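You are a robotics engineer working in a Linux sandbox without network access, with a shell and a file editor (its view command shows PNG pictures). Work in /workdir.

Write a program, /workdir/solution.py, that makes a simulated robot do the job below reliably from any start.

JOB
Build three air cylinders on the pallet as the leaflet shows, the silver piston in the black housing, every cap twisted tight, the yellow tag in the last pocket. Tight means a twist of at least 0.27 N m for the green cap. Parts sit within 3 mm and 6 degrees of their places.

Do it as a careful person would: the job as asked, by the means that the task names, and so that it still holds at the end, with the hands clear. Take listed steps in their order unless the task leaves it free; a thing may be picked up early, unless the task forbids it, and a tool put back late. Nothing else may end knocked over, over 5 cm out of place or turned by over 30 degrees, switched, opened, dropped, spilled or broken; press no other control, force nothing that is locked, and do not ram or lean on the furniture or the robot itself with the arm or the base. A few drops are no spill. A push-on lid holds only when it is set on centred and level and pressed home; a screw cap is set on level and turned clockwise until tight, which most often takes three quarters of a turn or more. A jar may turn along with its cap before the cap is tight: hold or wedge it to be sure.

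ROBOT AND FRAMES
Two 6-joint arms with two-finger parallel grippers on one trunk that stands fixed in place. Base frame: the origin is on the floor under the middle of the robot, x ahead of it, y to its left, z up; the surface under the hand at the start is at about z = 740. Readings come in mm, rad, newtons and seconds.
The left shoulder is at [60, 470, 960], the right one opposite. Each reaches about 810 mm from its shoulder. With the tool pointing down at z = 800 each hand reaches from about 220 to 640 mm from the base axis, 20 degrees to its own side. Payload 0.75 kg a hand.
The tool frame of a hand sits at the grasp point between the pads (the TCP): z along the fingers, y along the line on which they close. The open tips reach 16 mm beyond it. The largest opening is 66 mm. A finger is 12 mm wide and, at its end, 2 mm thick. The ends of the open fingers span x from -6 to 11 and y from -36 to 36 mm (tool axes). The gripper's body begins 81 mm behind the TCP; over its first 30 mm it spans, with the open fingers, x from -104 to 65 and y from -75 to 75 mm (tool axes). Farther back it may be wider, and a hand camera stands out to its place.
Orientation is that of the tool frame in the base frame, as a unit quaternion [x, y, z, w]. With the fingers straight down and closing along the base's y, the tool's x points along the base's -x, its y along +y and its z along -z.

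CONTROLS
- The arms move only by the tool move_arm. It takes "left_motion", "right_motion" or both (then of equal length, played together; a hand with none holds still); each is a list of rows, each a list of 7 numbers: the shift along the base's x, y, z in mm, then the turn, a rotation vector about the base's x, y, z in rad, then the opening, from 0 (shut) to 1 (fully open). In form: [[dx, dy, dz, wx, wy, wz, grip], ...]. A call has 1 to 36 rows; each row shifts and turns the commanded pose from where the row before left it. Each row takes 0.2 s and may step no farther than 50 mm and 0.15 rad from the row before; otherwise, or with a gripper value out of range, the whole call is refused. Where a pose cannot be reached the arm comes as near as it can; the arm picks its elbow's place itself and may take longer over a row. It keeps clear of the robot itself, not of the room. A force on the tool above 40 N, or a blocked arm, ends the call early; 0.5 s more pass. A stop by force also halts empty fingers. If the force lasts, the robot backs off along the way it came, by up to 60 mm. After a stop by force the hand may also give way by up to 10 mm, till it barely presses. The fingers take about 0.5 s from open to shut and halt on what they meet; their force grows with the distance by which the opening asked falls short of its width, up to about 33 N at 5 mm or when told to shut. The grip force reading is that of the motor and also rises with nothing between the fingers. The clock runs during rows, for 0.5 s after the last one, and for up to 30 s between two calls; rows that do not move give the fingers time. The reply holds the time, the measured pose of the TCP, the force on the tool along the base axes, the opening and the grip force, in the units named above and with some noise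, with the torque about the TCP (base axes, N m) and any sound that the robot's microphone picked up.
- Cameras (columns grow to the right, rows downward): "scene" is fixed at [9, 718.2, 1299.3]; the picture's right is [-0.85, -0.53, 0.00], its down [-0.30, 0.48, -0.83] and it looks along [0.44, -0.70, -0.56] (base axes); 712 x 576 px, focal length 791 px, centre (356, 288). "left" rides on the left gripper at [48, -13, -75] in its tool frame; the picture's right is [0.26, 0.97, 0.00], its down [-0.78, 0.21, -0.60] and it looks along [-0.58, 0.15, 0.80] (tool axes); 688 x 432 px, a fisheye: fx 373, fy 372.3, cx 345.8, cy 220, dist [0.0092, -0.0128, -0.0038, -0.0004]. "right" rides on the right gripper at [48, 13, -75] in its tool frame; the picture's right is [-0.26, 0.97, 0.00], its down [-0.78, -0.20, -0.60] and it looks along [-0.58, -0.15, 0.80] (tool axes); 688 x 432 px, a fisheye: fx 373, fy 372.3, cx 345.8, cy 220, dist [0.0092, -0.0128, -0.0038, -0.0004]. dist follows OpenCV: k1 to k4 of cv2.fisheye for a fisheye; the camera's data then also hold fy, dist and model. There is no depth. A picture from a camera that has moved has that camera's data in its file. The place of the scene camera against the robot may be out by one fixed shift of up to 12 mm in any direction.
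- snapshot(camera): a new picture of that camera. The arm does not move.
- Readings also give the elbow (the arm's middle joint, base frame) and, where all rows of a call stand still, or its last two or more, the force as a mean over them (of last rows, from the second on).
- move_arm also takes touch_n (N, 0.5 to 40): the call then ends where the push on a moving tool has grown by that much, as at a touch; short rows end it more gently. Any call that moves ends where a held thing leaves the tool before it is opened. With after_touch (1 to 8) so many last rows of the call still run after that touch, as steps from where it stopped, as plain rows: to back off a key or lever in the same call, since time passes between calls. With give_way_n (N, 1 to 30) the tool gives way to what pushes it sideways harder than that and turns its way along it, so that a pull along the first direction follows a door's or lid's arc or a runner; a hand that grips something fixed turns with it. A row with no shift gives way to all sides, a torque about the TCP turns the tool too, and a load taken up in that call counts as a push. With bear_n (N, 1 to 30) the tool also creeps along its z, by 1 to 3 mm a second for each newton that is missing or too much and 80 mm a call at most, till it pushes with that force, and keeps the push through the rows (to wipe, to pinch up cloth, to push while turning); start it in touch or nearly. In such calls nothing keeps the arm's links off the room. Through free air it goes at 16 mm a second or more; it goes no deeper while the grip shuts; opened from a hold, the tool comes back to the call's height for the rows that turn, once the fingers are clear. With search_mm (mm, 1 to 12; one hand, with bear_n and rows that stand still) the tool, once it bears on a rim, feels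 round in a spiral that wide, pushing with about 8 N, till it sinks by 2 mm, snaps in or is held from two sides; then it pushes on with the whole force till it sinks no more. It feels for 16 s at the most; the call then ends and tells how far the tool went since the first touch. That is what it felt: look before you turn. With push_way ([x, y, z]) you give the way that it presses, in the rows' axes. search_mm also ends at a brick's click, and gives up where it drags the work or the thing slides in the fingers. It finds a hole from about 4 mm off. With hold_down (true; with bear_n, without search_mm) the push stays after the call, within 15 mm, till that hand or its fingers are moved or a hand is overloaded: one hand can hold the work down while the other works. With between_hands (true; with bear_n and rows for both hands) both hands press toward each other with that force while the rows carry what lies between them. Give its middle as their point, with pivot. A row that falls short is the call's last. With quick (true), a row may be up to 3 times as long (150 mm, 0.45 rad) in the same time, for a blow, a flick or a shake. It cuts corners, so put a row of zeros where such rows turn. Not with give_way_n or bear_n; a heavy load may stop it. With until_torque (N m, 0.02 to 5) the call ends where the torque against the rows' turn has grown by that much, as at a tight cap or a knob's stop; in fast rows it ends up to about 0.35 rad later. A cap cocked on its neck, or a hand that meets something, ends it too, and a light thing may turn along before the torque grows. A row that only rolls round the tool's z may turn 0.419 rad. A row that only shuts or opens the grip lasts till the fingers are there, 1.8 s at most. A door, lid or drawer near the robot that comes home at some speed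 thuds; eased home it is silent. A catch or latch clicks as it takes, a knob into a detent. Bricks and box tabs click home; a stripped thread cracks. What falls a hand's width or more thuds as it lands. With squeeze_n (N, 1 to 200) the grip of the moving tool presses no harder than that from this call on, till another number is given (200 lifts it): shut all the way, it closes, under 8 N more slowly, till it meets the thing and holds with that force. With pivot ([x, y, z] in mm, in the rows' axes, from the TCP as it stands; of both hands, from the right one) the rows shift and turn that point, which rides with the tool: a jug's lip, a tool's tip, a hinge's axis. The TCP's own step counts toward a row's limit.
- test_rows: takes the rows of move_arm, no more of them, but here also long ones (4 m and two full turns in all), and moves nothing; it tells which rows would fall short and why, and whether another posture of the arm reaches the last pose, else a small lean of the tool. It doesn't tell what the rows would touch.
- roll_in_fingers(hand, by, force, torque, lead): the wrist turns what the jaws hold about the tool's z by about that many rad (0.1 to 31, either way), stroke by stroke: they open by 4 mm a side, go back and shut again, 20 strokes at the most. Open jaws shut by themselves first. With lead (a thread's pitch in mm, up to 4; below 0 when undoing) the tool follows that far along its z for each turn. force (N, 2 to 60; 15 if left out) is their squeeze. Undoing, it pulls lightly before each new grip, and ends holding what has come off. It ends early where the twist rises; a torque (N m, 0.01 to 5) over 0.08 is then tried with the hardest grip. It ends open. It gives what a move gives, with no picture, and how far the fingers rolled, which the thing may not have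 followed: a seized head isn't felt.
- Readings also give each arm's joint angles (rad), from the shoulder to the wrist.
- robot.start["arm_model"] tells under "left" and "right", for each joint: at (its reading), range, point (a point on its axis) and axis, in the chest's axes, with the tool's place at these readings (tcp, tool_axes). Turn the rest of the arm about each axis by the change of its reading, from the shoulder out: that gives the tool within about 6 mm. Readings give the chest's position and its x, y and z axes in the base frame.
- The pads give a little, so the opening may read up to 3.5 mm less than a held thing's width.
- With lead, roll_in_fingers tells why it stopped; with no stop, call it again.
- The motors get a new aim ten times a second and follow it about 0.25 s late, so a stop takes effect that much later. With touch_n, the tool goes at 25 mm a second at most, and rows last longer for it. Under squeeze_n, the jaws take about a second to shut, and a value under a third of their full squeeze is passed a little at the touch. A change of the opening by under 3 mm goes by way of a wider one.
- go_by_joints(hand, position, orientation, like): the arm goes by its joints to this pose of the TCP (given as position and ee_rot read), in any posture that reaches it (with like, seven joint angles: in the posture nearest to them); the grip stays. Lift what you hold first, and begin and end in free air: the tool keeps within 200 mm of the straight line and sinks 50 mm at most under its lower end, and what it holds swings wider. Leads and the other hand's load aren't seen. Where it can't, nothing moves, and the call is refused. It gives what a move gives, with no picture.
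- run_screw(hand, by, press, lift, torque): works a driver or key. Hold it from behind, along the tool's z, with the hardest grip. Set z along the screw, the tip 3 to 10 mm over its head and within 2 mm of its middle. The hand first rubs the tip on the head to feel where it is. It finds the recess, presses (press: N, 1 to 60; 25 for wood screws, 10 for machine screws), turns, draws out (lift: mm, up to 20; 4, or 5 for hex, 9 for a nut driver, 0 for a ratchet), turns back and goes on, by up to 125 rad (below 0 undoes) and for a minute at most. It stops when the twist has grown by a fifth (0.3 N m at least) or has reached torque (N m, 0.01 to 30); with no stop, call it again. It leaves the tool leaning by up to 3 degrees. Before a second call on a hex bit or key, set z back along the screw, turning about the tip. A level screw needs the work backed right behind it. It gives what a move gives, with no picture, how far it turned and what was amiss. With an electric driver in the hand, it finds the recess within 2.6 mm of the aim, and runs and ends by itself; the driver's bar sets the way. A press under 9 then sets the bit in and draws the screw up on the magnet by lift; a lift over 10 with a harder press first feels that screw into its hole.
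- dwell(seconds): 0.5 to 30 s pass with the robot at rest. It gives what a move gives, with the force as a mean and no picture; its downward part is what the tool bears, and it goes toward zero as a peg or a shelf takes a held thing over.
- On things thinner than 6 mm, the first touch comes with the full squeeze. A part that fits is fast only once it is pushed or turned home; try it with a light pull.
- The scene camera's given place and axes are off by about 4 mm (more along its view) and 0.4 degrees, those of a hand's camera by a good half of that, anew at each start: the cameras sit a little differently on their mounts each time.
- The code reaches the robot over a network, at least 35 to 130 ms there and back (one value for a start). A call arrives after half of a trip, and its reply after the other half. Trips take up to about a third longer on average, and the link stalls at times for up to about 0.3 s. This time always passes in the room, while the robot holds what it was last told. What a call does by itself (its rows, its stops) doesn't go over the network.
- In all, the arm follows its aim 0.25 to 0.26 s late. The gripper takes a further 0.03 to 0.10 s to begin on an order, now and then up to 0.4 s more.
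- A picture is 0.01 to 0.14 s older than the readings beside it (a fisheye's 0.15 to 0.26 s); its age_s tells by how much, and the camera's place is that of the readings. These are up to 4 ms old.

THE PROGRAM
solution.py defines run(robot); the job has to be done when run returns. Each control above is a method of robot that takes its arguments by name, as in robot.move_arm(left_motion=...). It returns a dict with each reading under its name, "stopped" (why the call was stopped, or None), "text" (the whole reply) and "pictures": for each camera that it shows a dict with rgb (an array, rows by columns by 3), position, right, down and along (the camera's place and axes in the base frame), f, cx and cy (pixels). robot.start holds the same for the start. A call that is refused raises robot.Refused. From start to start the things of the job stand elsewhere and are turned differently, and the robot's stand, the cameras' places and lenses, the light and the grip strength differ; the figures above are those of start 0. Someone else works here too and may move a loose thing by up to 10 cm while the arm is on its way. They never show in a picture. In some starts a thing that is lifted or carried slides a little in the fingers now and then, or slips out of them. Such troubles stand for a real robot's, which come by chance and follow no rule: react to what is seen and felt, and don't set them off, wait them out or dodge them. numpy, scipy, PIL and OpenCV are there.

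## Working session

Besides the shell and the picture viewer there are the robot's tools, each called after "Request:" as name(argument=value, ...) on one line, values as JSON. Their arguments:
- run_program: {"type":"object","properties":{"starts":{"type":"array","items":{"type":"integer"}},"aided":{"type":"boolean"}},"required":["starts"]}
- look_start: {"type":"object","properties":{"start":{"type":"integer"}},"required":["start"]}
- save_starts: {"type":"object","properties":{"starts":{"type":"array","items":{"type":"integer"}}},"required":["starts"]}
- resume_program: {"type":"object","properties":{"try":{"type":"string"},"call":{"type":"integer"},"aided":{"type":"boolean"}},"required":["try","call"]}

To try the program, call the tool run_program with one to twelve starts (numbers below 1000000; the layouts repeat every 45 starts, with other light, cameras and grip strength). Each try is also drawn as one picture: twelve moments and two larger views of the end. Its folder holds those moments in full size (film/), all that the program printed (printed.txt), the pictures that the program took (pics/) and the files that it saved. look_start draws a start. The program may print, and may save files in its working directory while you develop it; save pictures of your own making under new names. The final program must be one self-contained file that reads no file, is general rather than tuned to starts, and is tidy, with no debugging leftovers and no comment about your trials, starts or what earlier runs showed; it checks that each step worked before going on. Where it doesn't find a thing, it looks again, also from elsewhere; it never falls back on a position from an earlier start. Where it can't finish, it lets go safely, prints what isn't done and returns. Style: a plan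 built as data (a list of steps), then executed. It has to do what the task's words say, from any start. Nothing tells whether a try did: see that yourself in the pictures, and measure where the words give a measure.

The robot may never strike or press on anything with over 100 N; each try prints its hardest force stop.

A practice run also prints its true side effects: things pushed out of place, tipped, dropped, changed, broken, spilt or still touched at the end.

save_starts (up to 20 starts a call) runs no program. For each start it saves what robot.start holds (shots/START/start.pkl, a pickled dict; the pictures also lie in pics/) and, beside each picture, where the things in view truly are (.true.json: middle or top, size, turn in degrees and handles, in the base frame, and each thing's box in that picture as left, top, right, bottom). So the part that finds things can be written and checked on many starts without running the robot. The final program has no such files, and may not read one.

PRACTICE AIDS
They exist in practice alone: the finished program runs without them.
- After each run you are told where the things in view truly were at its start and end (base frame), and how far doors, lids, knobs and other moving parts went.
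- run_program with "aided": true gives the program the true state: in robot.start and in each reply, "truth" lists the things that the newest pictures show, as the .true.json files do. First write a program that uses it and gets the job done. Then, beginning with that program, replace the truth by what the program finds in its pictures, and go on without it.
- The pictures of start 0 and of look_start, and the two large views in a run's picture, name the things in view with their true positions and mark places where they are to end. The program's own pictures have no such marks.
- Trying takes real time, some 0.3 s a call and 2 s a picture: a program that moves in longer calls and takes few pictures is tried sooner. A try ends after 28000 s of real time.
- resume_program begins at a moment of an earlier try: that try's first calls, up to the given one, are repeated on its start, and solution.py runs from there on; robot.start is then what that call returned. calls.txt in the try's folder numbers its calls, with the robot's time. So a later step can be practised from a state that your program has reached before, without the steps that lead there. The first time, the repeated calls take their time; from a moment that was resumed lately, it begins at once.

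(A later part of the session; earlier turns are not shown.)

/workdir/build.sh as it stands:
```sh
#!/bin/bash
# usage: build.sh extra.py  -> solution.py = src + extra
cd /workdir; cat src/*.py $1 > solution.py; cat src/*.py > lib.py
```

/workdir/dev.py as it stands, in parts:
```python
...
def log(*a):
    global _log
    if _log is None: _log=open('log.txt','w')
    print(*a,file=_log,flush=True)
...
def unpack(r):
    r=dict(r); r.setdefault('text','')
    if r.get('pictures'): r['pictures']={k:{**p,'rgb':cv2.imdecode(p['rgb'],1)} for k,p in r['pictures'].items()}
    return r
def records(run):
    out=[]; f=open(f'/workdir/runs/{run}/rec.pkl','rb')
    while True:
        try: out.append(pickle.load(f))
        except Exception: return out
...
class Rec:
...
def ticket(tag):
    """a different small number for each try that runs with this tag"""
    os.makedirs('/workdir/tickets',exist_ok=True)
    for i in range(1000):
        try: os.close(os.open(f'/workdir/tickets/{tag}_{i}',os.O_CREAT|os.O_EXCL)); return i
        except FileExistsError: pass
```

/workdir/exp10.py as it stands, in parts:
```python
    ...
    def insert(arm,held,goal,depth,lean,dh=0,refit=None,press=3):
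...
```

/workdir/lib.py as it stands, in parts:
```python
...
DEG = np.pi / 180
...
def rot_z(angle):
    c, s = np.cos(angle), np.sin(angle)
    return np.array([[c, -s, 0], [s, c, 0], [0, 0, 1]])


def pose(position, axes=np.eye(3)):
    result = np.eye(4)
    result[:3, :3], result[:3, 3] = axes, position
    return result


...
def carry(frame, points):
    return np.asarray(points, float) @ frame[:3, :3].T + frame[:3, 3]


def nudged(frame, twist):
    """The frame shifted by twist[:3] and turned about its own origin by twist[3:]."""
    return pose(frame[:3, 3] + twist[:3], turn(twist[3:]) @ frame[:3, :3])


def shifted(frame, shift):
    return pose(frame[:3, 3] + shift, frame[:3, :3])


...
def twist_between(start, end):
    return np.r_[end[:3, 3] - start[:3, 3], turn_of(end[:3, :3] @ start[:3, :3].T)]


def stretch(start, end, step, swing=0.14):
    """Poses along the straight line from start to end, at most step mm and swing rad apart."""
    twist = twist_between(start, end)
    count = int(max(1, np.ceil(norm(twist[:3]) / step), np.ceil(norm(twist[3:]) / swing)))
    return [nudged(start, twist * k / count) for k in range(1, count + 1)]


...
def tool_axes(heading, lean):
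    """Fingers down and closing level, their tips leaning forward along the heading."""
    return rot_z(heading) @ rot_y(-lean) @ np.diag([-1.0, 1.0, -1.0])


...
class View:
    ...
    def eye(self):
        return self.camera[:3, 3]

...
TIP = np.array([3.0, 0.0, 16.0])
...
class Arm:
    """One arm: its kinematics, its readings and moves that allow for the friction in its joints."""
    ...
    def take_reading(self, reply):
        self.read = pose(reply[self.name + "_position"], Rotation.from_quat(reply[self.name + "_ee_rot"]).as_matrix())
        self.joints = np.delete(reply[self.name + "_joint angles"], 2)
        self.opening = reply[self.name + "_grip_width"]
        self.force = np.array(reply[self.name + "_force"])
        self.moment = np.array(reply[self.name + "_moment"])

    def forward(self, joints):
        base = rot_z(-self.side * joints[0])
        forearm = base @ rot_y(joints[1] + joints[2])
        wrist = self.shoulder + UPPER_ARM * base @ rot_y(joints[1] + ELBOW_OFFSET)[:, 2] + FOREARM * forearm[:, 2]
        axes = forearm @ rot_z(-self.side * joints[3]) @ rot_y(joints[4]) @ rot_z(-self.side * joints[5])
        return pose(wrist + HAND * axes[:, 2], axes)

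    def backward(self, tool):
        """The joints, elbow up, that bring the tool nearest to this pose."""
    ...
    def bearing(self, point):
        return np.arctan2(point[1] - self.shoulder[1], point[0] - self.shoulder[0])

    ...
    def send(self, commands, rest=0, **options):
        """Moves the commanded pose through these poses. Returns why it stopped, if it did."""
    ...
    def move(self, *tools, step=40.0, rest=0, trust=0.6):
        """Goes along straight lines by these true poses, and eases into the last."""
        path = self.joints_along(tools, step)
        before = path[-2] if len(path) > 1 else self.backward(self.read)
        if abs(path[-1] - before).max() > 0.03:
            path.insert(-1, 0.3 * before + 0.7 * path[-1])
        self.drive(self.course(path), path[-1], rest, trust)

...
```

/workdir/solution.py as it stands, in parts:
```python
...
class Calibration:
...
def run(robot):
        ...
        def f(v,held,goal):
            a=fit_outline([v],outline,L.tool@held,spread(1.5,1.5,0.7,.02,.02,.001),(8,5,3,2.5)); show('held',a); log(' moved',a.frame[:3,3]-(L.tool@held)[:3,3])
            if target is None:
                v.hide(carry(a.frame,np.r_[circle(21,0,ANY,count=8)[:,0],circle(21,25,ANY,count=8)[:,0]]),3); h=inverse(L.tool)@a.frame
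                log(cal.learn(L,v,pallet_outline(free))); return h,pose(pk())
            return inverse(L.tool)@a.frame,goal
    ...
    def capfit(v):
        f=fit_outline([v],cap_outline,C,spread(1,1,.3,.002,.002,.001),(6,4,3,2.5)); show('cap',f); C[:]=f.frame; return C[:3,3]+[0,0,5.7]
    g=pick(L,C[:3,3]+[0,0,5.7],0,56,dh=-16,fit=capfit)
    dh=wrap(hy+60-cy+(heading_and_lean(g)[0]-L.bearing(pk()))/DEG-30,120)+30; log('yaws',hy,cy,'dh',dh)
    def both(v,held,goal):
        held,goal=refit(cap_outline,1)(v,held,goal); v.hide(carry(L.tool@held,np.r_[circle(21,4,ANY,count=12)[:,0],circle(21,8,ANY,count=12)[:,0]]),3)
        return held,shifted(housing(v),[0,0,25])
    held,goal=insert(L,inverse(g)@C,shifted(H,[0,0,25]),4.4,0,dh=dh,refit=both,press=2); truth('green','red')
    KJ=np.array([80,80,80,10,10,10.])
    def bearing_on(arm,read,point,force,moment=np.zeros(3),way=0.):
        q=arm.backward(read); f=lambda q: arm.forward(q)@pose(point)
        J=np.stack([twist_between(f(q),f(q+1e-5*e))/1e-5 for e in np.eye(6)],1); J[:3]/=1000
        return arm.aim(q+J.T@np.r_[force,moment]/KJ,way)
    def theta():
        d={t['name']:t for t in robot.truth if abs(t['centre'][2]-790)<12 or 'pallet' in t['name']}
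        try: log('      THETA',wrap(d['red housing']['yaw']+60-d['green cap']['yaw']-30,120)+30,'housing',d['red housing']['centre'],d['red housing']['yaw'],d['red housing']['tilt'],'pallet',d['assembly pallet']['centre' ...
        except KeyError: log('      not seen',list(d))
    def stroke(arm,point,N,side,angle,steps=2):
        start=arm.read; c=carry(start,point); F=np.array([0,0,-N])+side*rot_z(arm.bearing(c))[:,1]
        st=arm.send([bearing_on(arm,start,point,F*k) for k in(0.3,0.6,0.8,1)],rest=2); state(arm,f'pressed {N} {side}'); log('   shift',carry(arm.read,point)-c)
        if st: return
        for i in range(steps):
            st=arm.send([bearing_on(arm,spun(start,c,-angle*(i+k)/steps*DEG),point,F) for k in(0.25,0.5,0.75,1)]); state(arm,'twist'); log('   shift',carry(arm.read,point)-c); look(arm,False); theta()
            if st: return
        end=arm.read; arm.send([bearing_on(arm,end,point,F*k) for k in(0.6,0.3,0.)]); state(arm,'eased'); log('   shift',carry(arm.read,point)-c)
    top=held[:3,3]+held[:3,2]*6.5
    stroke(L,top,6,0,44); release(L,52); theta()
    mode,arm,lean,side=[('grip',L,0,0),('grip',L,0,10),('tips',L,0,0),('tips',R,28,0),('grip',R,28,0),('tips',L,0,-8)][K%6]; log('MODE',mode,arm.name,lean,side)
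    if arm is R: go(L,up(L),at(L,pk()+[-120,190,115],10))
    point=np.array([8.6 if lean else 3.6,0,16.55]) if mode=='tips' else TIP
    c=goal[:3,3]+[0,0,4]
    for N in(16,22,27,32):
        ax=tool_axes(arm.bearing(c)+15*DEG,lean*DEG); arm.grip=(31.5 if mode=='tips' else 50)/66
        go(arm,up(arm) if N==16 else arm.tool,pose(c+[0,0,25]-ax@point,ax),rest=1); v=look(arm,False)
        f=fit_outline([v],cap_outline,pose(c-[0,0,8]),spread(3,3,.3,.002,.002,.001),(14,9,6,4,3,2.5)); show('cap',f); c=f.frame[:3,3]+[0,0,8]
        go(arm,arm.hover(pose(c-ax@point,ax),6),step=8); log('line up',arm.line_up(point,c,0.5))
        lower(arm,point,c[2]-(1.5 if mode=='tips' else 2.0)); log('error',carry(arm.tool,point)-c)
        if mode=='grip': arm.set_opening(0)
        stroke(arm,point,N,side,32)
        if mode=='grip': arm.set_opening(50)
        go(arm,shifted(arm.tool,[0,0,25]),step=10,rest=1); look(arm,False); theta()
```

```bash
cd /workdir; cp exp.py exp14.py; cat > exp.py <<'EOF'
import sys; sys.path.insert(0,'/workdir')
import dev; from dev import log
def run(robot):
    robot=dev.Rec(robot); L,R=Arm(robot,'left'),Arm(robot,'right'); rng=np.random.default_rng(dev.ticket('k15'))
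    def at(arm,p,lean,dh=0):
        return pose(np.array(p,float)-tool_axes(arm.bearing(p)+dh*DEG,lean*DEG)@TIP,tool_axes(arm.bearing(p)+dh*DEG,lean*DEG))
    KJ=np.array([200,200,200,25,25,10.])
    for arm,p,lean in((L,[580,170],0),(R,[600,-130],25)):
        arm.grip=0; arm.move(at(arm,[*p,900],lean),at(arm,[*p,770],lean),rest=1)
        log(arm.send([at(arm,[*p,z],lean) for z in(765,755,745,735,720,700)],touch_n=8),arm.read[:3,3]); arm.command=arm.read.copy()
        q0=arm.backward(arm.read); f=lambda q: arm.forward(q)@pose(TIP)
        J=np.stack([twist_between(f(q0),f(q0+1e-5*e))/1e-5 for e in np.eye(6)],1); J[:3]/=1000
        for i in range(30):
            N=[6,12,18,22,14,8][i%6]; F=np.r_[rng.uniform(-.25,.25,2)*N,-N]*([0,0,1] if i<6 else 1)
            q=q0+J[:3].T@F/KJ
            st=arm.send(stretch(arm.command,arm.forward(q),5,0.03),rest=2); log(i,F,arm.force,arm.moment,1000*(q-arm.backward(arm.read)),carry(arm.read,TIP),st)
            if st: arm.command=arm.read.copy()
        arm.send([arm.forward(q0),shifted(arm.forward(q0),[0,0,150])])
EOF
./build.sh exp.py; python -c "import solution"
```

```text
(no output)
```

Request:
run_program(starts=[11,56,101])

```text
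start 11: the program ran to its end; ended at 118 s after 66 calls; force stops 0; side effects: none; picture: runs/015_start11/film.png
truly, at the start (base frame, mm): assembly pallet middle [430.0, 10.0, 757.0], turned -90.0 degrees; red housing middle [329.0, -8.0, 752.0], turned 13.0 degrees; black piston middle [387.0, -200.0, 750.0], turned 124.0 degrees; bronze spring middle [541.0, 112.0, 748.0], turned 105.0 degrees; black housing middle [229.0, -65.0, 752.0], turned -88.0 degrees; silver piston middle [456.0, -130.0, 764.0], turned 48.0 degrees; bronze spring middle [562.0, -35.0, 748.0], turned 103.0 degrees; silver housing middle [265.0, 58.0, 752.0], turned -74.0 degrees; black piston middle [525.0, -48.0, 750.0], turned -96.0 degrees; bronze spring middle [306.0, 112.0, 748.0], turned 174.0 degrees; yellow data tag middle [253.0, 171.0, 749.0], turned -92.0 degrees; green cap middle [329.0, 176.0, 765.0], turned -86.0 degrees; green cap middle [401.0, 181.0, 765.0], turned -86.0 degrees; green cap middle [473.0, 187.0, 765.0], turned -86.0 degrees; cap holder middle [401.0, 181.0, 752.0], turned -86.0 degrees; red t-shirt middle [483.0, 368.0, 764.0]
truly, at the end (base frame, mm): assembly pallet middle [430.0, 10.0, 757.0], turned -90.0 degrees; red housing middle [329.0, -8.0, 752.0], turned 13.0 degrees; black piston middle [387.0, -200.0, 750.0], turned 124.0 degrees; bronze spring middle [541.0, 112.0, 748.0], turned 105.0 degrees; black housing middle [229.0, -65.0, 752.0], turned -88.0 degrees; silver piston middle [456.0, -130.0, 764.0], turned 48.0 degrees; bronze spring middle [562.0, -35.0, 748.0], turned 103.0 degrees; silver housing middle [265.0, 58.0, 752.0], turned -74.0 degrees; black piston middle [525.0, -48.0, 750.0], turned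 -96.0 degrees; bronze spring middle [306.0, 112.0, 748.0], turned 174.0 degrees; yellow data tag middle [253.0, 171.0, 749.0], turned -92.0 degrees; green cap middle [329.0, 176.0, 765.0], turned -86.0 degrees; green cap middle [401.0, 181.0, 765.0], turned -86.0 degrees; green cap middle [473.0, 187.0, 765.0], turned -86.0 degrees; leaflet middle [740.0, 48.0, 873.0], turned -95.0 degrees; cap holder middle [401.0, 181.0, 752.0], turned -86.0 degrees

start 56: the program ran to its end; ended at 122 s after 66 calls; force stops 0; side effects: none; picture: runs/015_start56/film.png
truly, at the start (base frame, mm): assembly pallet middle [430.0, 10.0, 757.0], turned -90.0 degrees; red housing middle [329.0, -8.0, 752.0], turned 13.0 degrees; black piston middle [387.0, -200.0, 750.0], turned 124.0 degrees; bronze spring middle [541.0, 112.0, 748.0], turned 105.0 degrees; black housing middle [229.0, -64.0, 752.0], turned -88.0 degrees; silver piston middle [456.0, -130.0, 764.0], turned 48.0 degrees; bronze spring middle [562.0, -35.0, 748.0], turned 103.0 degrees; silver housing middle [265.0, 58.0, 752.0], turned -74.0 degrees; black piston middle [525.0, -48.0, 750.0], turned -96.0 degrees; bronze spring middle [306.0, 112.0, 748.0], turned 174.0 degrees; yellow data tag middle [253.0, 171.0, 749.0], turned -92.0 degrees; green cap middle [329.0, 176.0, 765.0], turned -86.0 degrees; green cap middle [401.0, 181.0, 765.0], turned -86.0 degrees; green cap middle [473.0, 187.0, 765.0], turned -86.0 degrees; piston holder middle [406.0, -139.0, 750.0], turned -92.0 degrees; cap holder middle [401.0, 181.0, 752.0], turned -86.0 degrees
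truly, at the end (base frame, mm): assembly pallet middle [430.0, 10.0, 757.0], turned -90.0 degrees; red housing middle [329.0, -8.0, 752.0], turned 13.0 degrees; black piston middle [387.0, -200.0, 750.0], turned 124.0 degrees; bronze spring middle [541.0, 112.0, 748.0], turned 105.0 degrees; black housing middle [229.0, -64.0, 752.0], turned -88.0 degrees; silver piston middle [456.0, -130.0, 764.0], turned 48.0 degrees; bronze spring middle [562.0, -35.0, 748.0], turned 103.0 degrees; silver housing middle [265.0, 58.0, 752.0], turned -74.0 degrees; black piston middle [525.0, -48.0, 750.0], turned -96.0 degrees; bronze spring middle [306.0, 112.0, 748.0], turned 174.0 degrees; yellow data tag middle [253.0, 171.0, 749.0], turned -92.0 degrees; green cap middle [329.0, 176.0, 765.0], turned -86.0 degrees; green cap middle [401.0, 181.0, 765.0], turned -86.0 degrees; green cap middle [473.0, 187.0, 765.0], turned -86.0 degrees; leaflet middle [740.0, 48.0, 873.0], turned -95.0 degrees; cap holder middle [401.0, 181.0, 752.0], turned -86.0 degrees

start 101: the program ran to its end; ended at 117 s after 66 calls; force stops 0; side effects: none; picture: runs/015_start101/film.png
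truly, at the start (base frame, mm): assembly pallet middle [430.0, 10.0, 757.0], turned -90.0 degrees; red housing middle [329.0, -8.0, 752.0], turned 13.0 degrees; black piston middle [387.0, -200.0, 750.0], turned 124.0 degrees; bronze spring middle [541.0, 112.0, 748.0], turned 105.0 degrees; black housing middle [229.0, -65.0, 752.0], turned -88.0 degrees; silver piston middle [456.0, -130.0, 764.0], turned 48.0 degrees; bronze spring middle [562.0, -35.0, 748.0], turned 103.0 degrees; silver housing middle [265.0, 58.0, 752.0], turned -74.0 degrees; black piston middle [525.0, -48.0, 750.0], turned -96.0 degrees; bronze spring middle [306.0, 112.0, 748.0], turned 174.0 degrees; yellow data tag middle [253.0, 171.0, 749.0], turned -92.0 degrees; green cap middle [329.0, 176.0, 765.0], turned -86.0 degrees; green cap middle [401.0, 181.0, 765.0], turned -86.0 degrees; green cap middle [473.0, 187.0, 765.0], turned -86.0 degrees; piston holder middle [406.0, -139.0, 750.0], turned -92.0 degrees; cap holder middle [401.0, 181.0, 752.0], turned -86.0 degrees
truly, at the end (base frame, mm): assembly pallet middle [430.0, 10.0, 757.0], turned -90.0 degrees; red housing middle [329.0, -8.0, 752.0], turned 13.0 degrees; black piston middle [387.0, -200.0, 750.0], turned 124.0 degrees; bronze spring middle [541.0, 112.0, 748.0], turned 105.0 degrees; black housing middle [229.0, -65.0, 752.0], turned -88.0 degrees; silver piston middle [456.0, -130.0, 764.0], turned 48.0 degrees; bronze spring middle [562.0, -35.0, 748.0], turned 103.0 degrees; silver housing middle [265.0, 58.0, 752.0], turned -74.0 degrees; black piston middle [525.0, -48.0, 750.0], turned -96.0 degrees; bronze spring middle [306.0, 112.0, 748.0], turned 174.0 degrees; yellow data tag middle [253.0, 171.0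, 749.0], turned -92.0 degrees; green cap middle [329.0, 176.0, 765.0], turned -86.0 degrees; green cap middle [401.0, 181.0, 765.0], turned -86.0 degrees; green cap middle [473.0, 187.0, 765.0], turned -86.0 degrees; leaflet middle [740.0, 48.0, 873.0], turned -95.0 degrees; cap holder middle [401.0, 181.0, 752.0], turned -86.0 degrees
```

```bash
cd /workdir; cut -c1-200 runs/015_start11/log.txt
```

```text
stopped in row 1 (left hand): the force on the tool changed by as much as was asked; the commanded pose now lies on the row's line, as far along as the tool got [581.8 169.1 782.6]
0 [-0. -0. -6.] [ 5.6 -3.   1.4] [0.17 0.14 0.02] [ -1.05  17.9  -33.63   1.62  16.71  -1.26] [573.4  173.65 753.98] None
1 [  0.  -0. -12.] [ 5.  -2.3  2.2] [-0.01 -0.18  0.01] [ -0.77  38.79 -77.48   2.37  45.05  -1.22] [567.82 177.22 740.25] None
2 [  0.   0. -18.] [ 16.9 -10.1   5.5] [ 0.16  0.1  -0.02] [ -0.73  70.83 -96.84   2.13  64.92  -1.19] [567.81 177.16 740.23] None
3 [ -0.  -0. -22.] [-9.9  5.9  7.8] [-0.24 -0.18  0.01] [  0.18  84.83 -95.39  -0.74  63.62   0.16] [566.94 177.55 740.14] None
4 [ -0.   0. -14.] [-7.4  3.6  0.1] [-0.04 -0.07 -0.02] [  0.05  54.76 -94.27   0.36  46.9   -0.13] [565.6  178.55 740.48] None
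5 [ 0. -0. -8.] [ 3.  -1.5 -4.4] [-0.18 -0.17 -0.03] [ -0.2   34.84 -92.12   1.41  50.53  -0.54] [568.38 177.07 742.43] None
6 [-0.2   0.51 -6.  ] [-3.8  2.6 -3.8] [-0.2  -0.17  0.02] [ -1.5   31.32 -79.15  -1.05  38.88  -0.93] [569.31 176.46 748.23] None
7 [ -0.46   0.8  -12.  ] [ 0.5  0.4 -0.8] [-0.06  0.03  0.  ] [ -1.    53.   -93.75  -3.11  49.96  -0.01] [566.23 178.54 743.27] None
8 [  4.21   1.65 -18.  ] [-12.5   6.5   2.9] [-0.18 -0.15  0.  ] [ -3.83  66.41 -96.05  -3.9   50.47  -0.56] [575.06 184.09 740.39] None
9 [ -1.19  -3.44 -22.  ] [ 5.8 -0.1  6.7] [ 0.02 -0.23 -0.01] [  29.21   88.57 -105.27   12.33   73.17   -0.35] [572.01 182.65 740.  ] None
10 [ -1.08   0.08 -14.  ] [-7.1  3.7  0.6] [-0.19 -0.17  0.01] [  -1.04   71.69 -126.18   -0.05   71.42    0.63] [562.76 177.41 740.28] None
11 [ 1.56  1.1  -8.  ] [15.9 -9.  -2.7] [0.03 0.23 0.02] [  0.01  49.55 -98.65  -5.79  54.44  -0.6 ] [574.42 179.2  749.86] None
12 [-0.55  1.27 -6.  ] [-8.3  4.3 -1.8] [-0.03 -0.21 -0.04] [   2.04   49.99 -101.1     0.29   54.26   -0.68] [571.31 180.09 752.21] None
13 [ -0.17   1.16 -12.  ] [ 5.3 -2.5  0.2] [-0.01  0.22  0.03] [   2.     61.   -101.45   -0.46   57.53   -0.58] [569.49 181.25 745.74] None
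14 [ -3.54  -3.56 -18.  ] [11.9 -5.   7.8] [0.26 0.15 0.  ] [  8.48  70.88 -95.26   6.93  49.65  -1.21] [557.14 170.58 740.04] None
15 [ -3.28   4.23 -22.  ] [-9.   2.2 10.6] [-0.29 -0.15  0.02] [ -19.79   98.25 -109.25  -11.72   74.03   -2.09] [554.63 177.03 740.21] None
16 [  1.26   2.44 -14.  ] [-7.7  4.8  1.6] [0.04 0.22 0.03] [ -1.58  62.36 -99.91  -2.06  47.03  -1.2 ] [569.67 185.92 743.28] None
17 [ 0.58 -0.37 -8.  ] [ 16.8 -10.7  -3.5] [0.21 0.15 0.  ] [  1.52  46.17 -96.19   4.48  53.76  -1.24] [572.34 176.56 748.47] None
18 [ 0.05  0.28 -6.  ] [13.2 -7.  -4.6] [ 0.01 -0.25 -0.03] [  0.74  41.87 -99.48   1.32  59.12  -1.13] [571.91 176.77 748.68] None
19 [  2.17  -0.37 -12.  ] [16.8 -9.  -3. ] [ 0.18  0.14 -0.01] [  -0.92   56.62 -117.48   -2.31   67.23   -1.69] [571.24 177.16 740.77] None
20 [  3.53   1.02 -18.  ] [-16.6   8.9   3.2] [-0.18 -0.15  0.01] [  -2.     74.96 -113.35   -7.12   60.86    0.44] [572.66 182.26 740.09] None
21 [  3.62  -0.02 -22.  ] [10.1 -4.5 11.7] [ 0.24  0.21 -0.03] [   0.42   89.6  -115.28    1.41   63.01    0.26] [573.12 182.14 739.88] None
22 [  1.35  -1.13 -14.  ] [-13.8   7.9   2.3] [-0.05 -0.25 -0.03] [   0.19   61.92 -100.6     3.89   54.07   -0.98] [570.27 175.55 744.18] None
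23 [ 0.09 -1.14 -8.  ] [ 19.6 -11.5  -3.9] [ 0.15  0.19 -0.04] [   1.59   45.63 -104.48    0.86   59.82   -3.92] [569.4  173.63 745.68] None
24 [-1.2  -1.38 -6.  ] [-10.2   5.3  -1.7] [-0.02 -0.24 -0.03] [  0.84  44.85 -81.5    2.38  41.17  -4.49] [568.98 170.14 755.58] None
25 [  1.21  -0.26 -12.  ] [ 2.  -2.4  2.5] [0.06 0.23 0.02] [ -2.99  58.8  -79.54  -3.86  42.07  -3.94] [572.28 173.15 752.45] None
26 [  3.58   3.02 -18.  ] [-8.9  4.   2.9] [-0.17  0.03  0.03] [ -3.01  66.69 -93.42  -5.69  51.03  -4.43] [574.86 187.93 740.33] None
27 [ -1.26   5.21 -22.  ] [17.5 -9.9  8.6] [0.09 0.05 0.03] [  -1.48   95.2  -106.27    0.15   82.77   -0.1 ] [568.8  191.67 740.13] None
28 [  0.64   1.86 -14.  ] [-13.5   7.5   2.7] [ 0.04 -0.1  -0.02] [  1.78  54.99 -79.16   2.92  36.71  -3.35] [570.65 185.48 744.78] None
29 [-0.37 -1.22 -8.  ] [-2.7  1.1 -1.3] [ 0.04 -0.15 -0.02] [  2.71  38.62 -65.57  -1.3   37.23  -3.18] [571.44 171.42 752.66] None
stopped in row 4 (right hand): the force on the tool changed by as much as was asked; the commanded pose now lies on the row's line, as far along as the tool got [ 594.5 -134.8  758. ]
0 [-0. -0. -6.] [14.2  7.8  5.2] [-0.02 -0.01  0.01] [ 0.11 18.38 14.57 -0.89  8.77  2.34] [ 596.79 -133.38  742.15] None
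1 [  0.  -0. -12.] [ 9.8  6.4 11.3] [ 0.34 -0.28 -0.05] [-0.39 39.35 23.78  1.48 20.15  2.52] [ 595.18 -134.38  742.12] None
2 [ -0.   0. -18.] [15.2  9.1 18.2] [ 0.23 -0.27 -0.02] [ 0.82 61.58 30.37 -1.81 31.67  0.99] [ 593.23 -135.93  741.98] None
3 [ -0.  -0. -22.] [13.7  7.9 23.2] [ 0.41 -0.35 -0.07] [ 1.03 74.42 37.3  -2.62 43.54  1.85] [ 592.9  -136.14  741.88] None
4 [ -0.   0. -14.] [ 3.3  1.  17.3] [ 0.24 -0.12 -0.05] [ 0.04 46.61 31.12 -0.53  1.36  0.76] [ 592.09 -136.33  741.95] None
5 [ 0.  0. -8.] [ 0.8  1.3 14. ] [-0.15  0.39 -0.03] [ -0.23  29.56  15.28   0.95 -11.91  -0.1 ] [ 592.25 -136.31  741.96] None
6 [ 0.75  0.22 -6.  ] [ 0.1 -0.2 12.5] [-0.33  0.35  0.03] [ -0.61  23.66   5.31  -0.14 -14.55  -2.02] [ 592.84 -136.16  741.78] None
7 [  0.7    0.04 -12.  ] [ 5.5  4.6 14.5] [ 0.07  0.12 -0.04] [-2.13 44.15 13.47  3.32  9.78 -3.68] [ 592.67 -136.08  741.89] None
8 [  4.18  -2.46 -18.  ] [-3.8  0.  22.1] [ 0.32 -0.06 -0.13] [-16.28  60.83  23.04 -10.94  15.13  -2.55] [ 592.6  -136.17  741.88] None
9 [  2.08   0.61 -22.  ] [ 7.7  5.1 24.5] [ 0.14 -0.14  0.05] [-4.54 72.97 31.43  9.53 29.44 -1.49] [ 592.7  -136.07  741.78] None
10 [ -3.21  -1.43 -14.  ] [ 5.3  3.3 18.2] [ 0.23 -0.38  0.  ] [ 0.99 55.16 28.66  5.82 25.56 -1.92] [ 590.11 -137.72  741.83] None
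11 [ 1.71  1.14 -8.  ] [-16.4  -9.6  16.8] [-0.25  0.26  0.02] [  0.5   30.59   4.42  -0.97 -25.39  -4.63] [ 591.21 -136.99  741.66] None
12 [-1.46 -0.61 -6.  ] [-5.5 -3.9 12.3] [ 0.06 -0.16 -0.04] [ 1.07 27.59  8.55 -0.38 -4.8  -2.35] [ 591.31 -136.79  741.76] None
13 [ -2.94   1.96 -12.  ] [ 0.5 -2.6 15.3] [ 0.27 -0.3  -0.04] [13.43 47.   17.87  3.22 15.46  5.15] [ 591.24 -136.88  741.76] None
14 [ -3.51  -3.98 -18.  ] [13.6  8.4 22.9] [ 0.31 -0.34 -0.01] [-4.99 71.07 38.65 -6.94 40.14  0.63] [ 588.37 -138.8   741.89] None
15 [  5.3  -0.6 -22. ] [-10.   -4.8  35.8] [-0.04  0.38 -0.05] [-13.45  73.87  27.89  -3.48 -15.86  -7.1 ] [ 588.46 -139.01  741.5 ] None
16 [ -1.27  -3.16 -14.  ] [ 2.1  2.5 23.7] [ 0.07 -0.06  0.05] [-9.2  56.84 25.65  1.99  8.65 -3.11] [ 588.13 -139.01  741.9 ] None
17 [-0.44 -0.54 -8.  ] [-15.2 -10.6  21.2] [-0.09  0.28 -0.02] [ -0.74  36.06   9.56  -0.25 -25.17   2.92] [ 588.29 -138.99  741.8 ] None
18 [ 0.07 -1.48 -6.  ] [-17.7  -9.8  16.3] [ 0.04  0.09 -0.05] [ -4.42  27.54   5.86  -6.05 -13.88   3.26] [ 590.7  -137.26  741.65] None
19 [ -2.11  -1.74 -12.  ] [-2.5 -1.8 17.2] [ 0.27 -0.21 -0.06] [-2.16 48.02 22.42  1.96 17.7   0.7 ] [ 590.47 -137.31  741.74] None
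20 [ -0.54  -1.78 -18.  ] [ 0.8 -0.2 22.2] [ 0.35 -0.28 -0.07] [-3.92 65.94 30.55 -6.84 26.66  4.15] [ 590.23 -137.48  741.73] None
21 [  1.25  -2.36 -22.  ] [ 4.5  3.6 26.5] [ 0.29 -0.19 -0.04] [-12.13  76.5   37.42   1.41  29.22  -5.42] [ 590.31 -137.43  741.73] None
22 [  2.87   3.23 -14.  ] [-6.8 -4.6 26.1] [-0.34  0.62 -0.03] [  5.78  47.59   9.41  -0.9  -16.67   3.37] [ 591.52 -136.92  741.47] None
23 [-1.76 -1.16 -8.  ] [ 2.7  1.4 13.1] [ 0.07  0.09 -0.06] [ 1.62 37.29  6.87 -7.79 12.84  2.78] [ 591.22 -137.02  741.87] None
24 [ 0.19  0.81 -6.  ] [-15.9  -9.5  15.8] [-0.33  0.32  0.04] [  2.28  24.94   5.43   1.52 -20.28  -0.24] [ 591.74 -136.69  741.86] None
25 [ -2.62  -1.89 -12.  ] [10.9  7.1 15.9] [ 0.01  0.   -0.02] [-1.16 47.29 24.66  0.97 28.65 -3.51] [ 591.85 -136.52  741.96] None
26 [ -0.39   1.52 -18.  ] [ 9.1  5.3 25.8] [-0.17  0.24  0.05] [ 5.38 61.58 30.31  5.73 16.27 -0.85] [ 591.48 -136.8   741.65] None
27 [  4.44   4.04 -22.  ] [-5.5 -5.1 34. ] [-0.26  0.53 -0.07] [ 5.64 68.69 25.64 -2.47 -7.58  4.34] [ 591.79 -136.83  741.36] None
28 [  2.06  -3.13 -14.  ] [-5.7 -1.8 21. ] [ 0.25 -0.06 -0.13] [-14.    49.66  24.01 -10.89   5.32  -6.35] [ 591.45 -136.82  741.85] None
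29 [ 1.91  0.46 -8.  ] [-4.1 -2.9 16. ] [-0.33  0.41  0.01] [ -3.86  27.99   8.37   4.18 -16.02  -3.74] [ 592.99 -135.71  741.79] None
```

```bash
cd /workdir; cat > /tmp/k.py <<'EOF'
import sys; sys.path.insert(0,'/workdir')
import dev,numpy as np,types
from lib import *
np.set_printoptions(precision=2,suppress=True,linewidth=220)
for run in ['015_start11','015_start56','015_start101']:
  R=dev.records(run); st=dev.unpack(R[0][2]); rob=types.SimpleNamespace(start=st); print(run)
  for name in('left','right'):
    a=Arm(rob,name); cmd=None; X=[];Y=[];P=[]
    for n,(nm,k,r) in enumerate(R[1:],1):
        if nm!='move_arm' or name+'_motion' not in k: continue
        a.take_reading(r)
        if 'touch_n' in k: cmd=a.read.copy(); continue
        if cmd is None: continue
        for row in k[name+'_motion']: cmd=nudged(cmd,np.array(row[:6]))
        q=a.backward(a.read); qc=a.backward(cmd); B=rot_z(a.bearing(a.read[:3,3]))
        X.append(qc-q); Y.append(np.r_[a.force@B,a.moment@B]); P.append(carry(a.read,TIP)@B)
    X,Y,P=np.array(X)[:-1],np.array(Y)[:-1],np.array(P)[:-1]
    J=np.stack([twist_between(a.forward(q),a.forward(q+1e-5*e))/1e-5 for e in np.eye(6)],1); J[:3]/=1000
    if name=='right':
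      for j,nm in enumerate('Fr Ft Fz Mr Mt Mz'.split()):
        idx=[1,2,4] if j in(0,2,4) else [0,3,5]
        A=np.c_[X[:,idx],np.ones(len(X))]; c=np.linalg.lstsq(A,Y[:,j],rcond=None)[0]; print(name,nm,c,'sd %.2f of %.2f'%(np.std(Y[:,j]-A@c),np.std(Y[:,j])))
      if run!='015_start11':
        for x,y,p in zip(X,Y,P): print('   ',1000*x,y,p-P[0])
EOF
python /tmp/k.py
```

```text
015_start11
right Fr [-347.83  515.97  426.55    3.6 ] sd 5.33 of 10.88
right Ft [-80.94 -15.56 -88.37  -0.18] sd 0.51 of 0.90
right Fz [ 476.67  -24.8  -233.25   -1.61] sd 1.26 of 6.46
right Mr [-10.34  -2.88  13.57   0.05] sd 0.06 of 0.09
right Mt [  7.4  -10.29 -14.43  -0.05] sd 0.20 of 0.36
right Mz [ 0.95  6.33 -1.8  -0.02] sd 0.03 of 0.05
015_start56
right Fr [ -31.05 -199.37  624.61    5.36] sd 5.83 of 9.88
right Ft [-72.78 -27.57 -20.58  -0.51] sd 0.49 of 0.80
right Fz [ 444.52   29.65 -225.84   -5.82] sd 1.30 of 5.95
right Mr [-6.56 -2.58 -3.28 -0.01] sd 0.06 of 0.09
right Mt [ 14.27 -17.15 -12.63  -0.57] sd 0.23 of 0.33
right Mz [ 2.7   3.48  2.23 -0.01] sd 0.03 of 0.05
    [ -1.96  24.14   2.95   8.21  13.17 -12.44] [17.29 -0.15  4.1   0.08 -0.34 -0.04] [0. 0. 0.]
    [ -1.89  44.68  13.79   8.28  18.87 -11.12] [21.84 -0.42 10.5   0.03 -0.14 -0.01] [-2.45 -0.03 -0.15]
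    [-1.55 65.15 23.69  8.34 27.73 -7.01] [13.4   0.06 17.2   0.17 -0.52 -0.06] [-4.5  -0.13 -0.38]
    [-0.9  78.78 28.25  4.96 43.38 -4.3 ] [24.44 -0.99 21.    0.03 -0.34 -0.02] [-4.72 -0.09 -0.48]
    [ -1.49  54.31  13.51   9.59  13.13 -14.66] [ 5.74  0.29 14.8  -0.03 -0.04  0.01] [-5.23 -0.18 -0.39]
    [ -2.76  38.03  -4.21  15.28   2.52 -16.93] [14.44 -0.35  9.5   0.1   0.23 -0.05] [-5.15 -0.21 -0.37]
    [ -4.34  30.21  -7.74   6.42 -13.54 -13.34] [-9.55 -0.72  8.5   0.06 -0.19 -0.01] [-5.17 -0.2  -0.37]
    [-12.16  49.45  11.66   3.81  12.37 -10.39] [ 2.56  0.87 14.    0.08 -0.42 -0.04] [-5.74 -0.26 -0.39]
    [  7.98  62.34  16.74  15.25  -3.19 -11.85] [ 1.75 -0.98 22.2  -0.04  0.13  0.03] [-5.38 -0.19 -0.7 ]
    [ 6.31 74.44 15.19  9.67  3.11 -9.89] [ 8.23 -0.81 30.8  -0.06  0.52  0.01] [-5.06 -0.21 -0.88]
    [ -8.51  55.32  10.75   0.37  14.48 -14.62] [ 7.4   0.3  17.2   0.13 -0.24 -0.1 ] [-5.58 -0.24 -0.59]
    [ -7.65  36.84  -1.67   7.33  -6.47 -15.74] [-8.54  0.89 10.8   0.07 -0.25 -0.04] [-5.57 -0.25 -0.38]
    [ -7.84  30.15  -4.26   6.82 -12.22 -15.63] [-0.1   0.77 11.2  -0.07  0.11  0.  ] [-5.45 -0.27 -0.48]
    [-11.24  49.43   4.02  -0.77   5.62 -10.54] [ 4.76  0.43 14.4   0.01 -0.12 -0.03] [-5.69 -0.24 -0.48]
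    [ -5.09  71.64  21.15   9.23  31.51 -12.71] [13.27 -1.27 19.1   0.06 -0.57 -0.05] [-7.52 -0.2  -0.32]
    [-15.95  82.36  24.81  -7.32  31.41 -10.7 ] [29.22  0.97 24.9   0.15  0.13 -0.13] [-7.64 -0.24 -0.52]
    [-13.26  60.47  13.97  11.35  21.09 -18.64] [20.43  0.72 14.9   0.12  0.03 -0.06] [-8.15 -0.3  -0.32]
    [ -1.64  40.17  -1.02  15.18  -7.24 -12.19] [ 6.72 -0.21 15.1  -0.08  0.38  0.03] [-7.86 -0.23 -0.52]
    [  2.04  34.23  -6.44  13.86 -13.17 -11.13] [ 2.3  -0.86 13.2  -0.08  0.48  0.05] [-7.72 -0.21 -0.51]
    [  3.71  51.14   5.49  17.22  -3.71 -15.81] [-10.76  -0.2   18.5   -0.04  -0.2    0.06] [-7.75 -0.2  -0.52]
    [ -5.99  70.18  12.45   5.34  13.55 -17.85] [ 5.61  0.84 22.9   0.08 -0.24 -0.04] [-7.85 -0.23 -0.62]
    [ -4.27  79.26  13.59   4.46   1.43 -17.37] [ 5.18 -0.78 28.    0.12  0.29 -0.05] [-7.72 -0.21 -0.61]
    [-10.33  57.66   3.52   8.26  -1.59 -23.88] [ 2.09  0.69 20.    0.06  0.36 -0.02] [-7.84 -0.27 -0.51]
    [ -7.8   40.37  -3.21  16.38  -9.45 -23.81] [-4.9  -0.46 13.    0.12 -0.16 -0.07] [-7.85 -0.3  -0.41]
    [ -9.08  31.79  -8.34  16.24 -24.88 -27.11] [-8.24 -0.13 14.2   0.1   0.55 -0.06] [-7.34 -0.33 -0.51]
    [ -9.14  54.66   9.94  15.54  14.44 -22.87] [ 3.4   0.34 13.2   0.16 -0.46 -0.04] [-8.52 -0.26 -0.43]
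    [ 10.76  70.74  18.51  17.57  16.33 -10.69] [ 4.11 -2.11 21.8  -0.06 -0.41  0.01] [-8.53 -0.12 -0.63]
    [-19.65  84.76  20.83  -0.89  33.63 -16.78] [13.92  1.27 25.9   0.26 -0.24 -0.13] [-8.62 -0.31 -0.62]
    [ -1.93  60.18   8.38  11.7   10.12 -10.55] [12.62 -0.98 18.   -0.04  0.23  0.06] [-8.75 -0.23 -0.63]
    [ -4.23  42.51 -12.76  12.71 -11.27 -15.65] [ 1.41 -0.77 16.4  -0.01  0.49  0.  ] [-8.66 -0.26 -0.71]
015_start101
right Fr [  29.68 -415.98  580.57    2.1 ] sd 4.91 of 9.99
right Ft [-101.9    -5.29   14.49   -0.16] sd 0.32 of 0.91
right Fz [ 478.12 -138.3  -201.49   -0.63] sd 1.11 of 5.67
right Mr [-2.01 -7.53 -9.4   0.06] sd 0.07 of 0.10
right Mt [ 18.89 -36.34 -12.78  -0.19] sd 0.17 of 0.36
right Mz [-1.55  7.11  9.03 -0.04] sd 0.04 of 0.06
    [ 1.09 19.19 13.65 -3.34  5.18  4.61] [-1.09 -0.61  7.1   0.08 -0.36 -0.02] [0. 0. 0.]
    [ 0.55 40.71 20.46 -2.36 22.79  5.37] [18.23 -0.16 10.8  -0.02 -0.15  0.02] [-1.5   0.06 -0.02]
    [ 1.9  63.7  25.05 -7.84 35.62 11.6 ] [13.56  0.31 19.    0.16 -0.43 -0.08] [-4.13  0.05 -0.25]
    [ 1.3  76.48 34.12 -4.14 38.47  6.05] [13.77 -0.29 23.1   0.22 -0.5  -0.08] [-5.57 -0.   -0.38]
    [ 1.36 51.42 18.98 -4.14 11.53  6.14] [-1.76 -0.54 18.6  -0.02 -0.31 -0.01] [-5.69 -0.01 -0.48]
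    [ 1.36 32.78  7.06 -3.28 -6.37  5.62] [ 2.67 -0.27 14.9  -0.06  0.44  0.  ] [-5.41 -0.05 -0.47]
    [  5.16  25.61   2.97   3.59 -18.05   5.78] [-5.19 -1.1  13.5  -0.08  0.49  0.06] [-5.42 -0.03 -0.47]
    [-1.08 45.8  13.94 -0.27 11.31 -0.93] [-2.05 -0.25 17.8   0.12 -0.22 -0.05] [-5.28 -0.06 -0.47]
    [11.29 60.99 17.84 13.73  6.18  0.67] [ 8.09 -0.85 24.   -0.09  0.35  0.06] [-5.14  0.01 -0.57]
    [-11.33  73.97  21.27  -6.57  18.    -6.23] [ 0.42  1.04 30.5   0.23  0.06 -0.17] [-5.24 -0.08 -0.56]
    [-4.02 50.76 13.06  0.89  6.6  -4.98] [-1.53  0.02 19.8   0.13  0.09 -0.07] [-5.26 -0.07 -0.47]
    [  4.27  29.49  11.17   1.36 -16.54   4.13] [-18.86  -0.28  17.6    0.01   0.    -0.02] [-5.09 -0.04 -0.58]
    [  4.48  23.46   9.25  -0.78 -17.22   1.13] [-0.85 -0.41 13.7  -0.1   0.51  0.04] [-4.32 -0.12 -0.37]
    [ 8.63 42.47  8.4  -4.37 -3.7   6.69] [-1.67 -0.96 20.4  -0.06  0.52 -0.04] [-4.11 -0.06 -0.55]
    [17.03 65.55 31.02 -4.12 34.01 10.88] [10.68 -2.   19.6  -0.05 -0.47  0.03] [-6.22  0.17 -0.59]
    [ 10.    68.64  22.01  -6.12 -14.84   6.72] [-9.62 -1.38 32.8   0.09  0.64 -0.07] [-5.82  0.07 -0.98]
    [15.63 53.78 20.32  9.18 21.67  3.29] [12.77 -1.32 17.2   0.04  0.01 -0.04] [-6.32  0.1  -0.59]
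    [  3.93  29.22   4.74  -5.2  -29.04   1.31] [-20.32  -0.54  17.4    0.1    0.48  -0.05] [-5.31  0.03 -0.38]
    [  7.8   25.27   7.43   1.02 -15.43   3.89] [-16.57  -0.78  11.    -0.02  -0.13   0.01] [-5.2   0.06 -0.28]
    [  3.41  41.86   8.44  -5.59 -12.23   5.46] [-5.99 -0.12 21.   -0.08  0.56  0.05] [-4.89  0.01 -0.56]
    [-6.48 65.66 29.16 -9.75 35.    7.17] [ 7.56  0.55 19.8   0.04 -0.48  0.  ] [-6.08  0.06 -0.38]
    [ 8.73 70.09 25.73  4.13 -4.52  7.52] [-10.07  -0.97  30.6   -0.03   0.23   0.04] [-5.83  0.07 -0.69]
    [ 5.48 51.81 24.03 -2.31 15.84  7.17] [ 0.41  0.09 19.1  -0.02 -0.32  0.03] [-6.11  0.09 -0.49]
    [  5.74  30.53   9.52   6.47 -18.03  -3.7 ] [-5.27 -1.05 17.1   0.06  0.51 -0.05] [-5.84  0.04 -0.59]
    [  4.93  26.03   8.53   5.09 -13.09  -3.78] [-12.01  -1.05  13.8    0.04  -0.05  -0.08] [-5.84  0.04 -0.49]
    [-10.06  45.95  18.15  -8.79   9.34  -3.9 ] [ 0.61  1.15 16.5   0.16 -0.15 -0.12] [-6.09 -0.   -0.39]
    [-19.59  64.7   28.76  -6.03  26.62  -3.41] [ 6.22  1.98 20.5   0.24 -0.4  -0.06] [-6.35 -0.08 -0.29]
    [-5.94 73.77 30.26 -0.86 16.4   4.34] [ 5.61 -0.11 25.3   0.03  0.08  0.01] [-6.22 -0.01 -0.49]
    [-15.07  49.35  20.48 -13.94  -0.71   5.87] [-8.62  1.9  20.1   0.18 -0.17 -0.11] [-6.11 -0.06 -0.49]
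    [ -8.64  29.76  14.25  -3.56 -19.64   4.92] [-17.33   0.65  14.5   -0.04  -0.07   0.01] [-6.02 -0.07 -0.5 ]
```

```bash
cd /workdir; cat > /tmp/k.py <<'EOF'
import sys; sys.path.insert(0,'/workdir')
import dev,numpy as np,types
from lib import *
from scipy.optimize import least_squares
np.set_printoptions(precision=2,suppress=True,linewidth=220)
for run in ['015_start11','015_start56','015_start101']:
  R=dev.records(run); st=dev.unpack(R[0][2]); rob=types.SimpleNamespace(start=st)
  for name in('right',):
    a=Arm(rob,name); cmd=None; X=[];Y=[];P=[]
    for n,(nm,k,r) in enumerate(R[1:],1):
        if nm!='move_arm' or name+'_motion' not in k: continue
        a.take_reading(r)
        if 'touch_n' in k: cmd=a.read.copy(); continue
        if cmd is None: continue
        for row in k[name+'_motion']: cmd=nudged(cmd,np.array(row[:6]))
        q=a.backward(a.read); qc=a.backward(cmd); B=rot_z(a.bearing(a.read[:3,3]))
        f=lambda q: a.forward(q)@pose([8.6,0,16.5])
        J=np.stack([twist_between(f(q),f(q+1e-5*e))/1e-5 for e in np.eye(6)],1); J[:3]/=1000
        X.append(qc-q); Y.append(-J.T@np.r_[a.force,a.moment]); P.append(B.T@J[:3])
    X,Y,P=np.array(X)[:-1],np.array(Y)[:-1],np.array(P)[:-1]
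    print(run); print(P[0])
    for j in range(6):
        c=np.polyfit(X[:,j],Y[:,j],1); print('  joint',j,'K',c,'sd',np.std(Y[:,j]-np.polyval(c,X[:,j])).round(2),'of',np.std(Y[:,j]).round(2))
    # the relation that the three offsets must keep when only a force acts at the tip
    idx=[1,2,4]; nul=np.linalg.svd(P[0][[0,2]][:,idx])[2][-1]
    Z=X[:,idx]-X[:,idx].mean(0); v=np.linalg.svd(Z); print('  ratios',v[2][-1]/nul/(v[2][-1]/nul)[0],v[1])
EOF
python /tmp/k.py
```

```text
015_start11
[[ 0.   -0.22 -0.34 -0.   -0.2   0.  ]
 [ 0.63 -0.   -0.    0.14 -0.    0.01]
 [ 0.   -0.63 -0.35 -0.   -0.08 -0.  ]]
  joint 0 K [69.92  0.14] sd 0.35 of 0.56
  joint 1 K [243.95   0.29] sd 1.31 of 4.42
  joint 2 K [344.88  -0.38] sd 1.97 of 4.18
  joint 3 K [20.26 -0.03] sd 0.14 of 0.17
  joint 4 K [108.35   0.74] sd 1.06 of 2.4
  joint 5 K [-0.44 -0.05] sd 0.07 of 0.07
  ratios [1.   0.95 0.15] [0.14 0.06 0.02]
015_start56
[[-0.   -0.22 -0.34 -0.   -0.2   0.  ]
 [ 0.63 -0.   -0.    0.14 -0.    0.01]
 [ 0.   -0.63 -0.34 -0.   -0.08 -0.  ]]
  joint 0 K [52.86  0.35] sd 0.31 of 0.47
  joint 1 K [256.39  -1.96] sd 1.52 of 4.62
  joint 2 K [325.66   5.36] sd 2.42 of 4.28
  joint 3 K [16.57 -0.17] sd 0.14 of 0.17
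  joint 4 K [119.64   1.72] sd 1.03 of 2.2
  joint 5 K [4.59 0.03] sd 0.07 of 0.08
  ratios [1.   1.33 0.41] [0.13 0.05 0.02]
015_start101
[[-0.   -0.22 -0.34  0.   -0.2  -0.  ]
 [ 0.63  0.    0.    0.14  0.    0.01]
 [ 0.   -0.63 -0.35  0.   -0.08  0.  ]]
  joint 0 K [59.56  0.09] sd 0.21 of 0.54
  joint 1 K [236.97   0.17] sd 1.17 of 4.28
  joint 2 K [380.93  -0.62] sd 2.52 of 4.11
  joint 3 K [21.53  0.02] sd 0.16 of 0.2
  joint 4 K [108.95   0.67] sd 0.86 of 2.25
  joint 5 K [ 9.1  -0.07] sd 0.08 of 0.09
  ratios [1.   1.37 0.21] [0.14 0.05 0.02]
```

```bash
cd /workdir; python - <<'EOF'
s=open('exp14.py').read().replace('cap14','cap16')
s=s.replace("KJ=np.array([80,80,80,10,10,10.])","KJ=np.array([60,245,280,20,75,10.])")
s=s.replace("[0,0,5.7]","[0,0,6.6]").replace("stroke(L,top,6,0,44)","stroke(L,top,5,0,40)")
s=s.replace("[('grip',L,0,0),('grip',L,0,10),('tips',L,0,0),('tips',R,28,0),('grip',R,28,0),('tips',L,0,-8)]","[('grip',L,0,0),('tips',R,28,0),('tips',L,0,0),('tips',R,28,0),('grip',R,28,0),('tips',L,0,0)]")
s=s.replace("for N in(16,22,27,32)","for N in(16,23,28,32)").replace("(1.5 if mode=='tips' else 2.0)","(0 if mode=='tips' else 0.8)")
s=s.replace("log('   shift',carry(arm.read,point)-c)","log('   shift',carry(arm.read,point)-c,'dq',1000*(arm.backward(arm.command)-arm.backward(arm.read)))")
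open('exp.py','w').write(s)
EOF
./build.sh exp.py; python -c "import solution"
```

```text
(no output)
```

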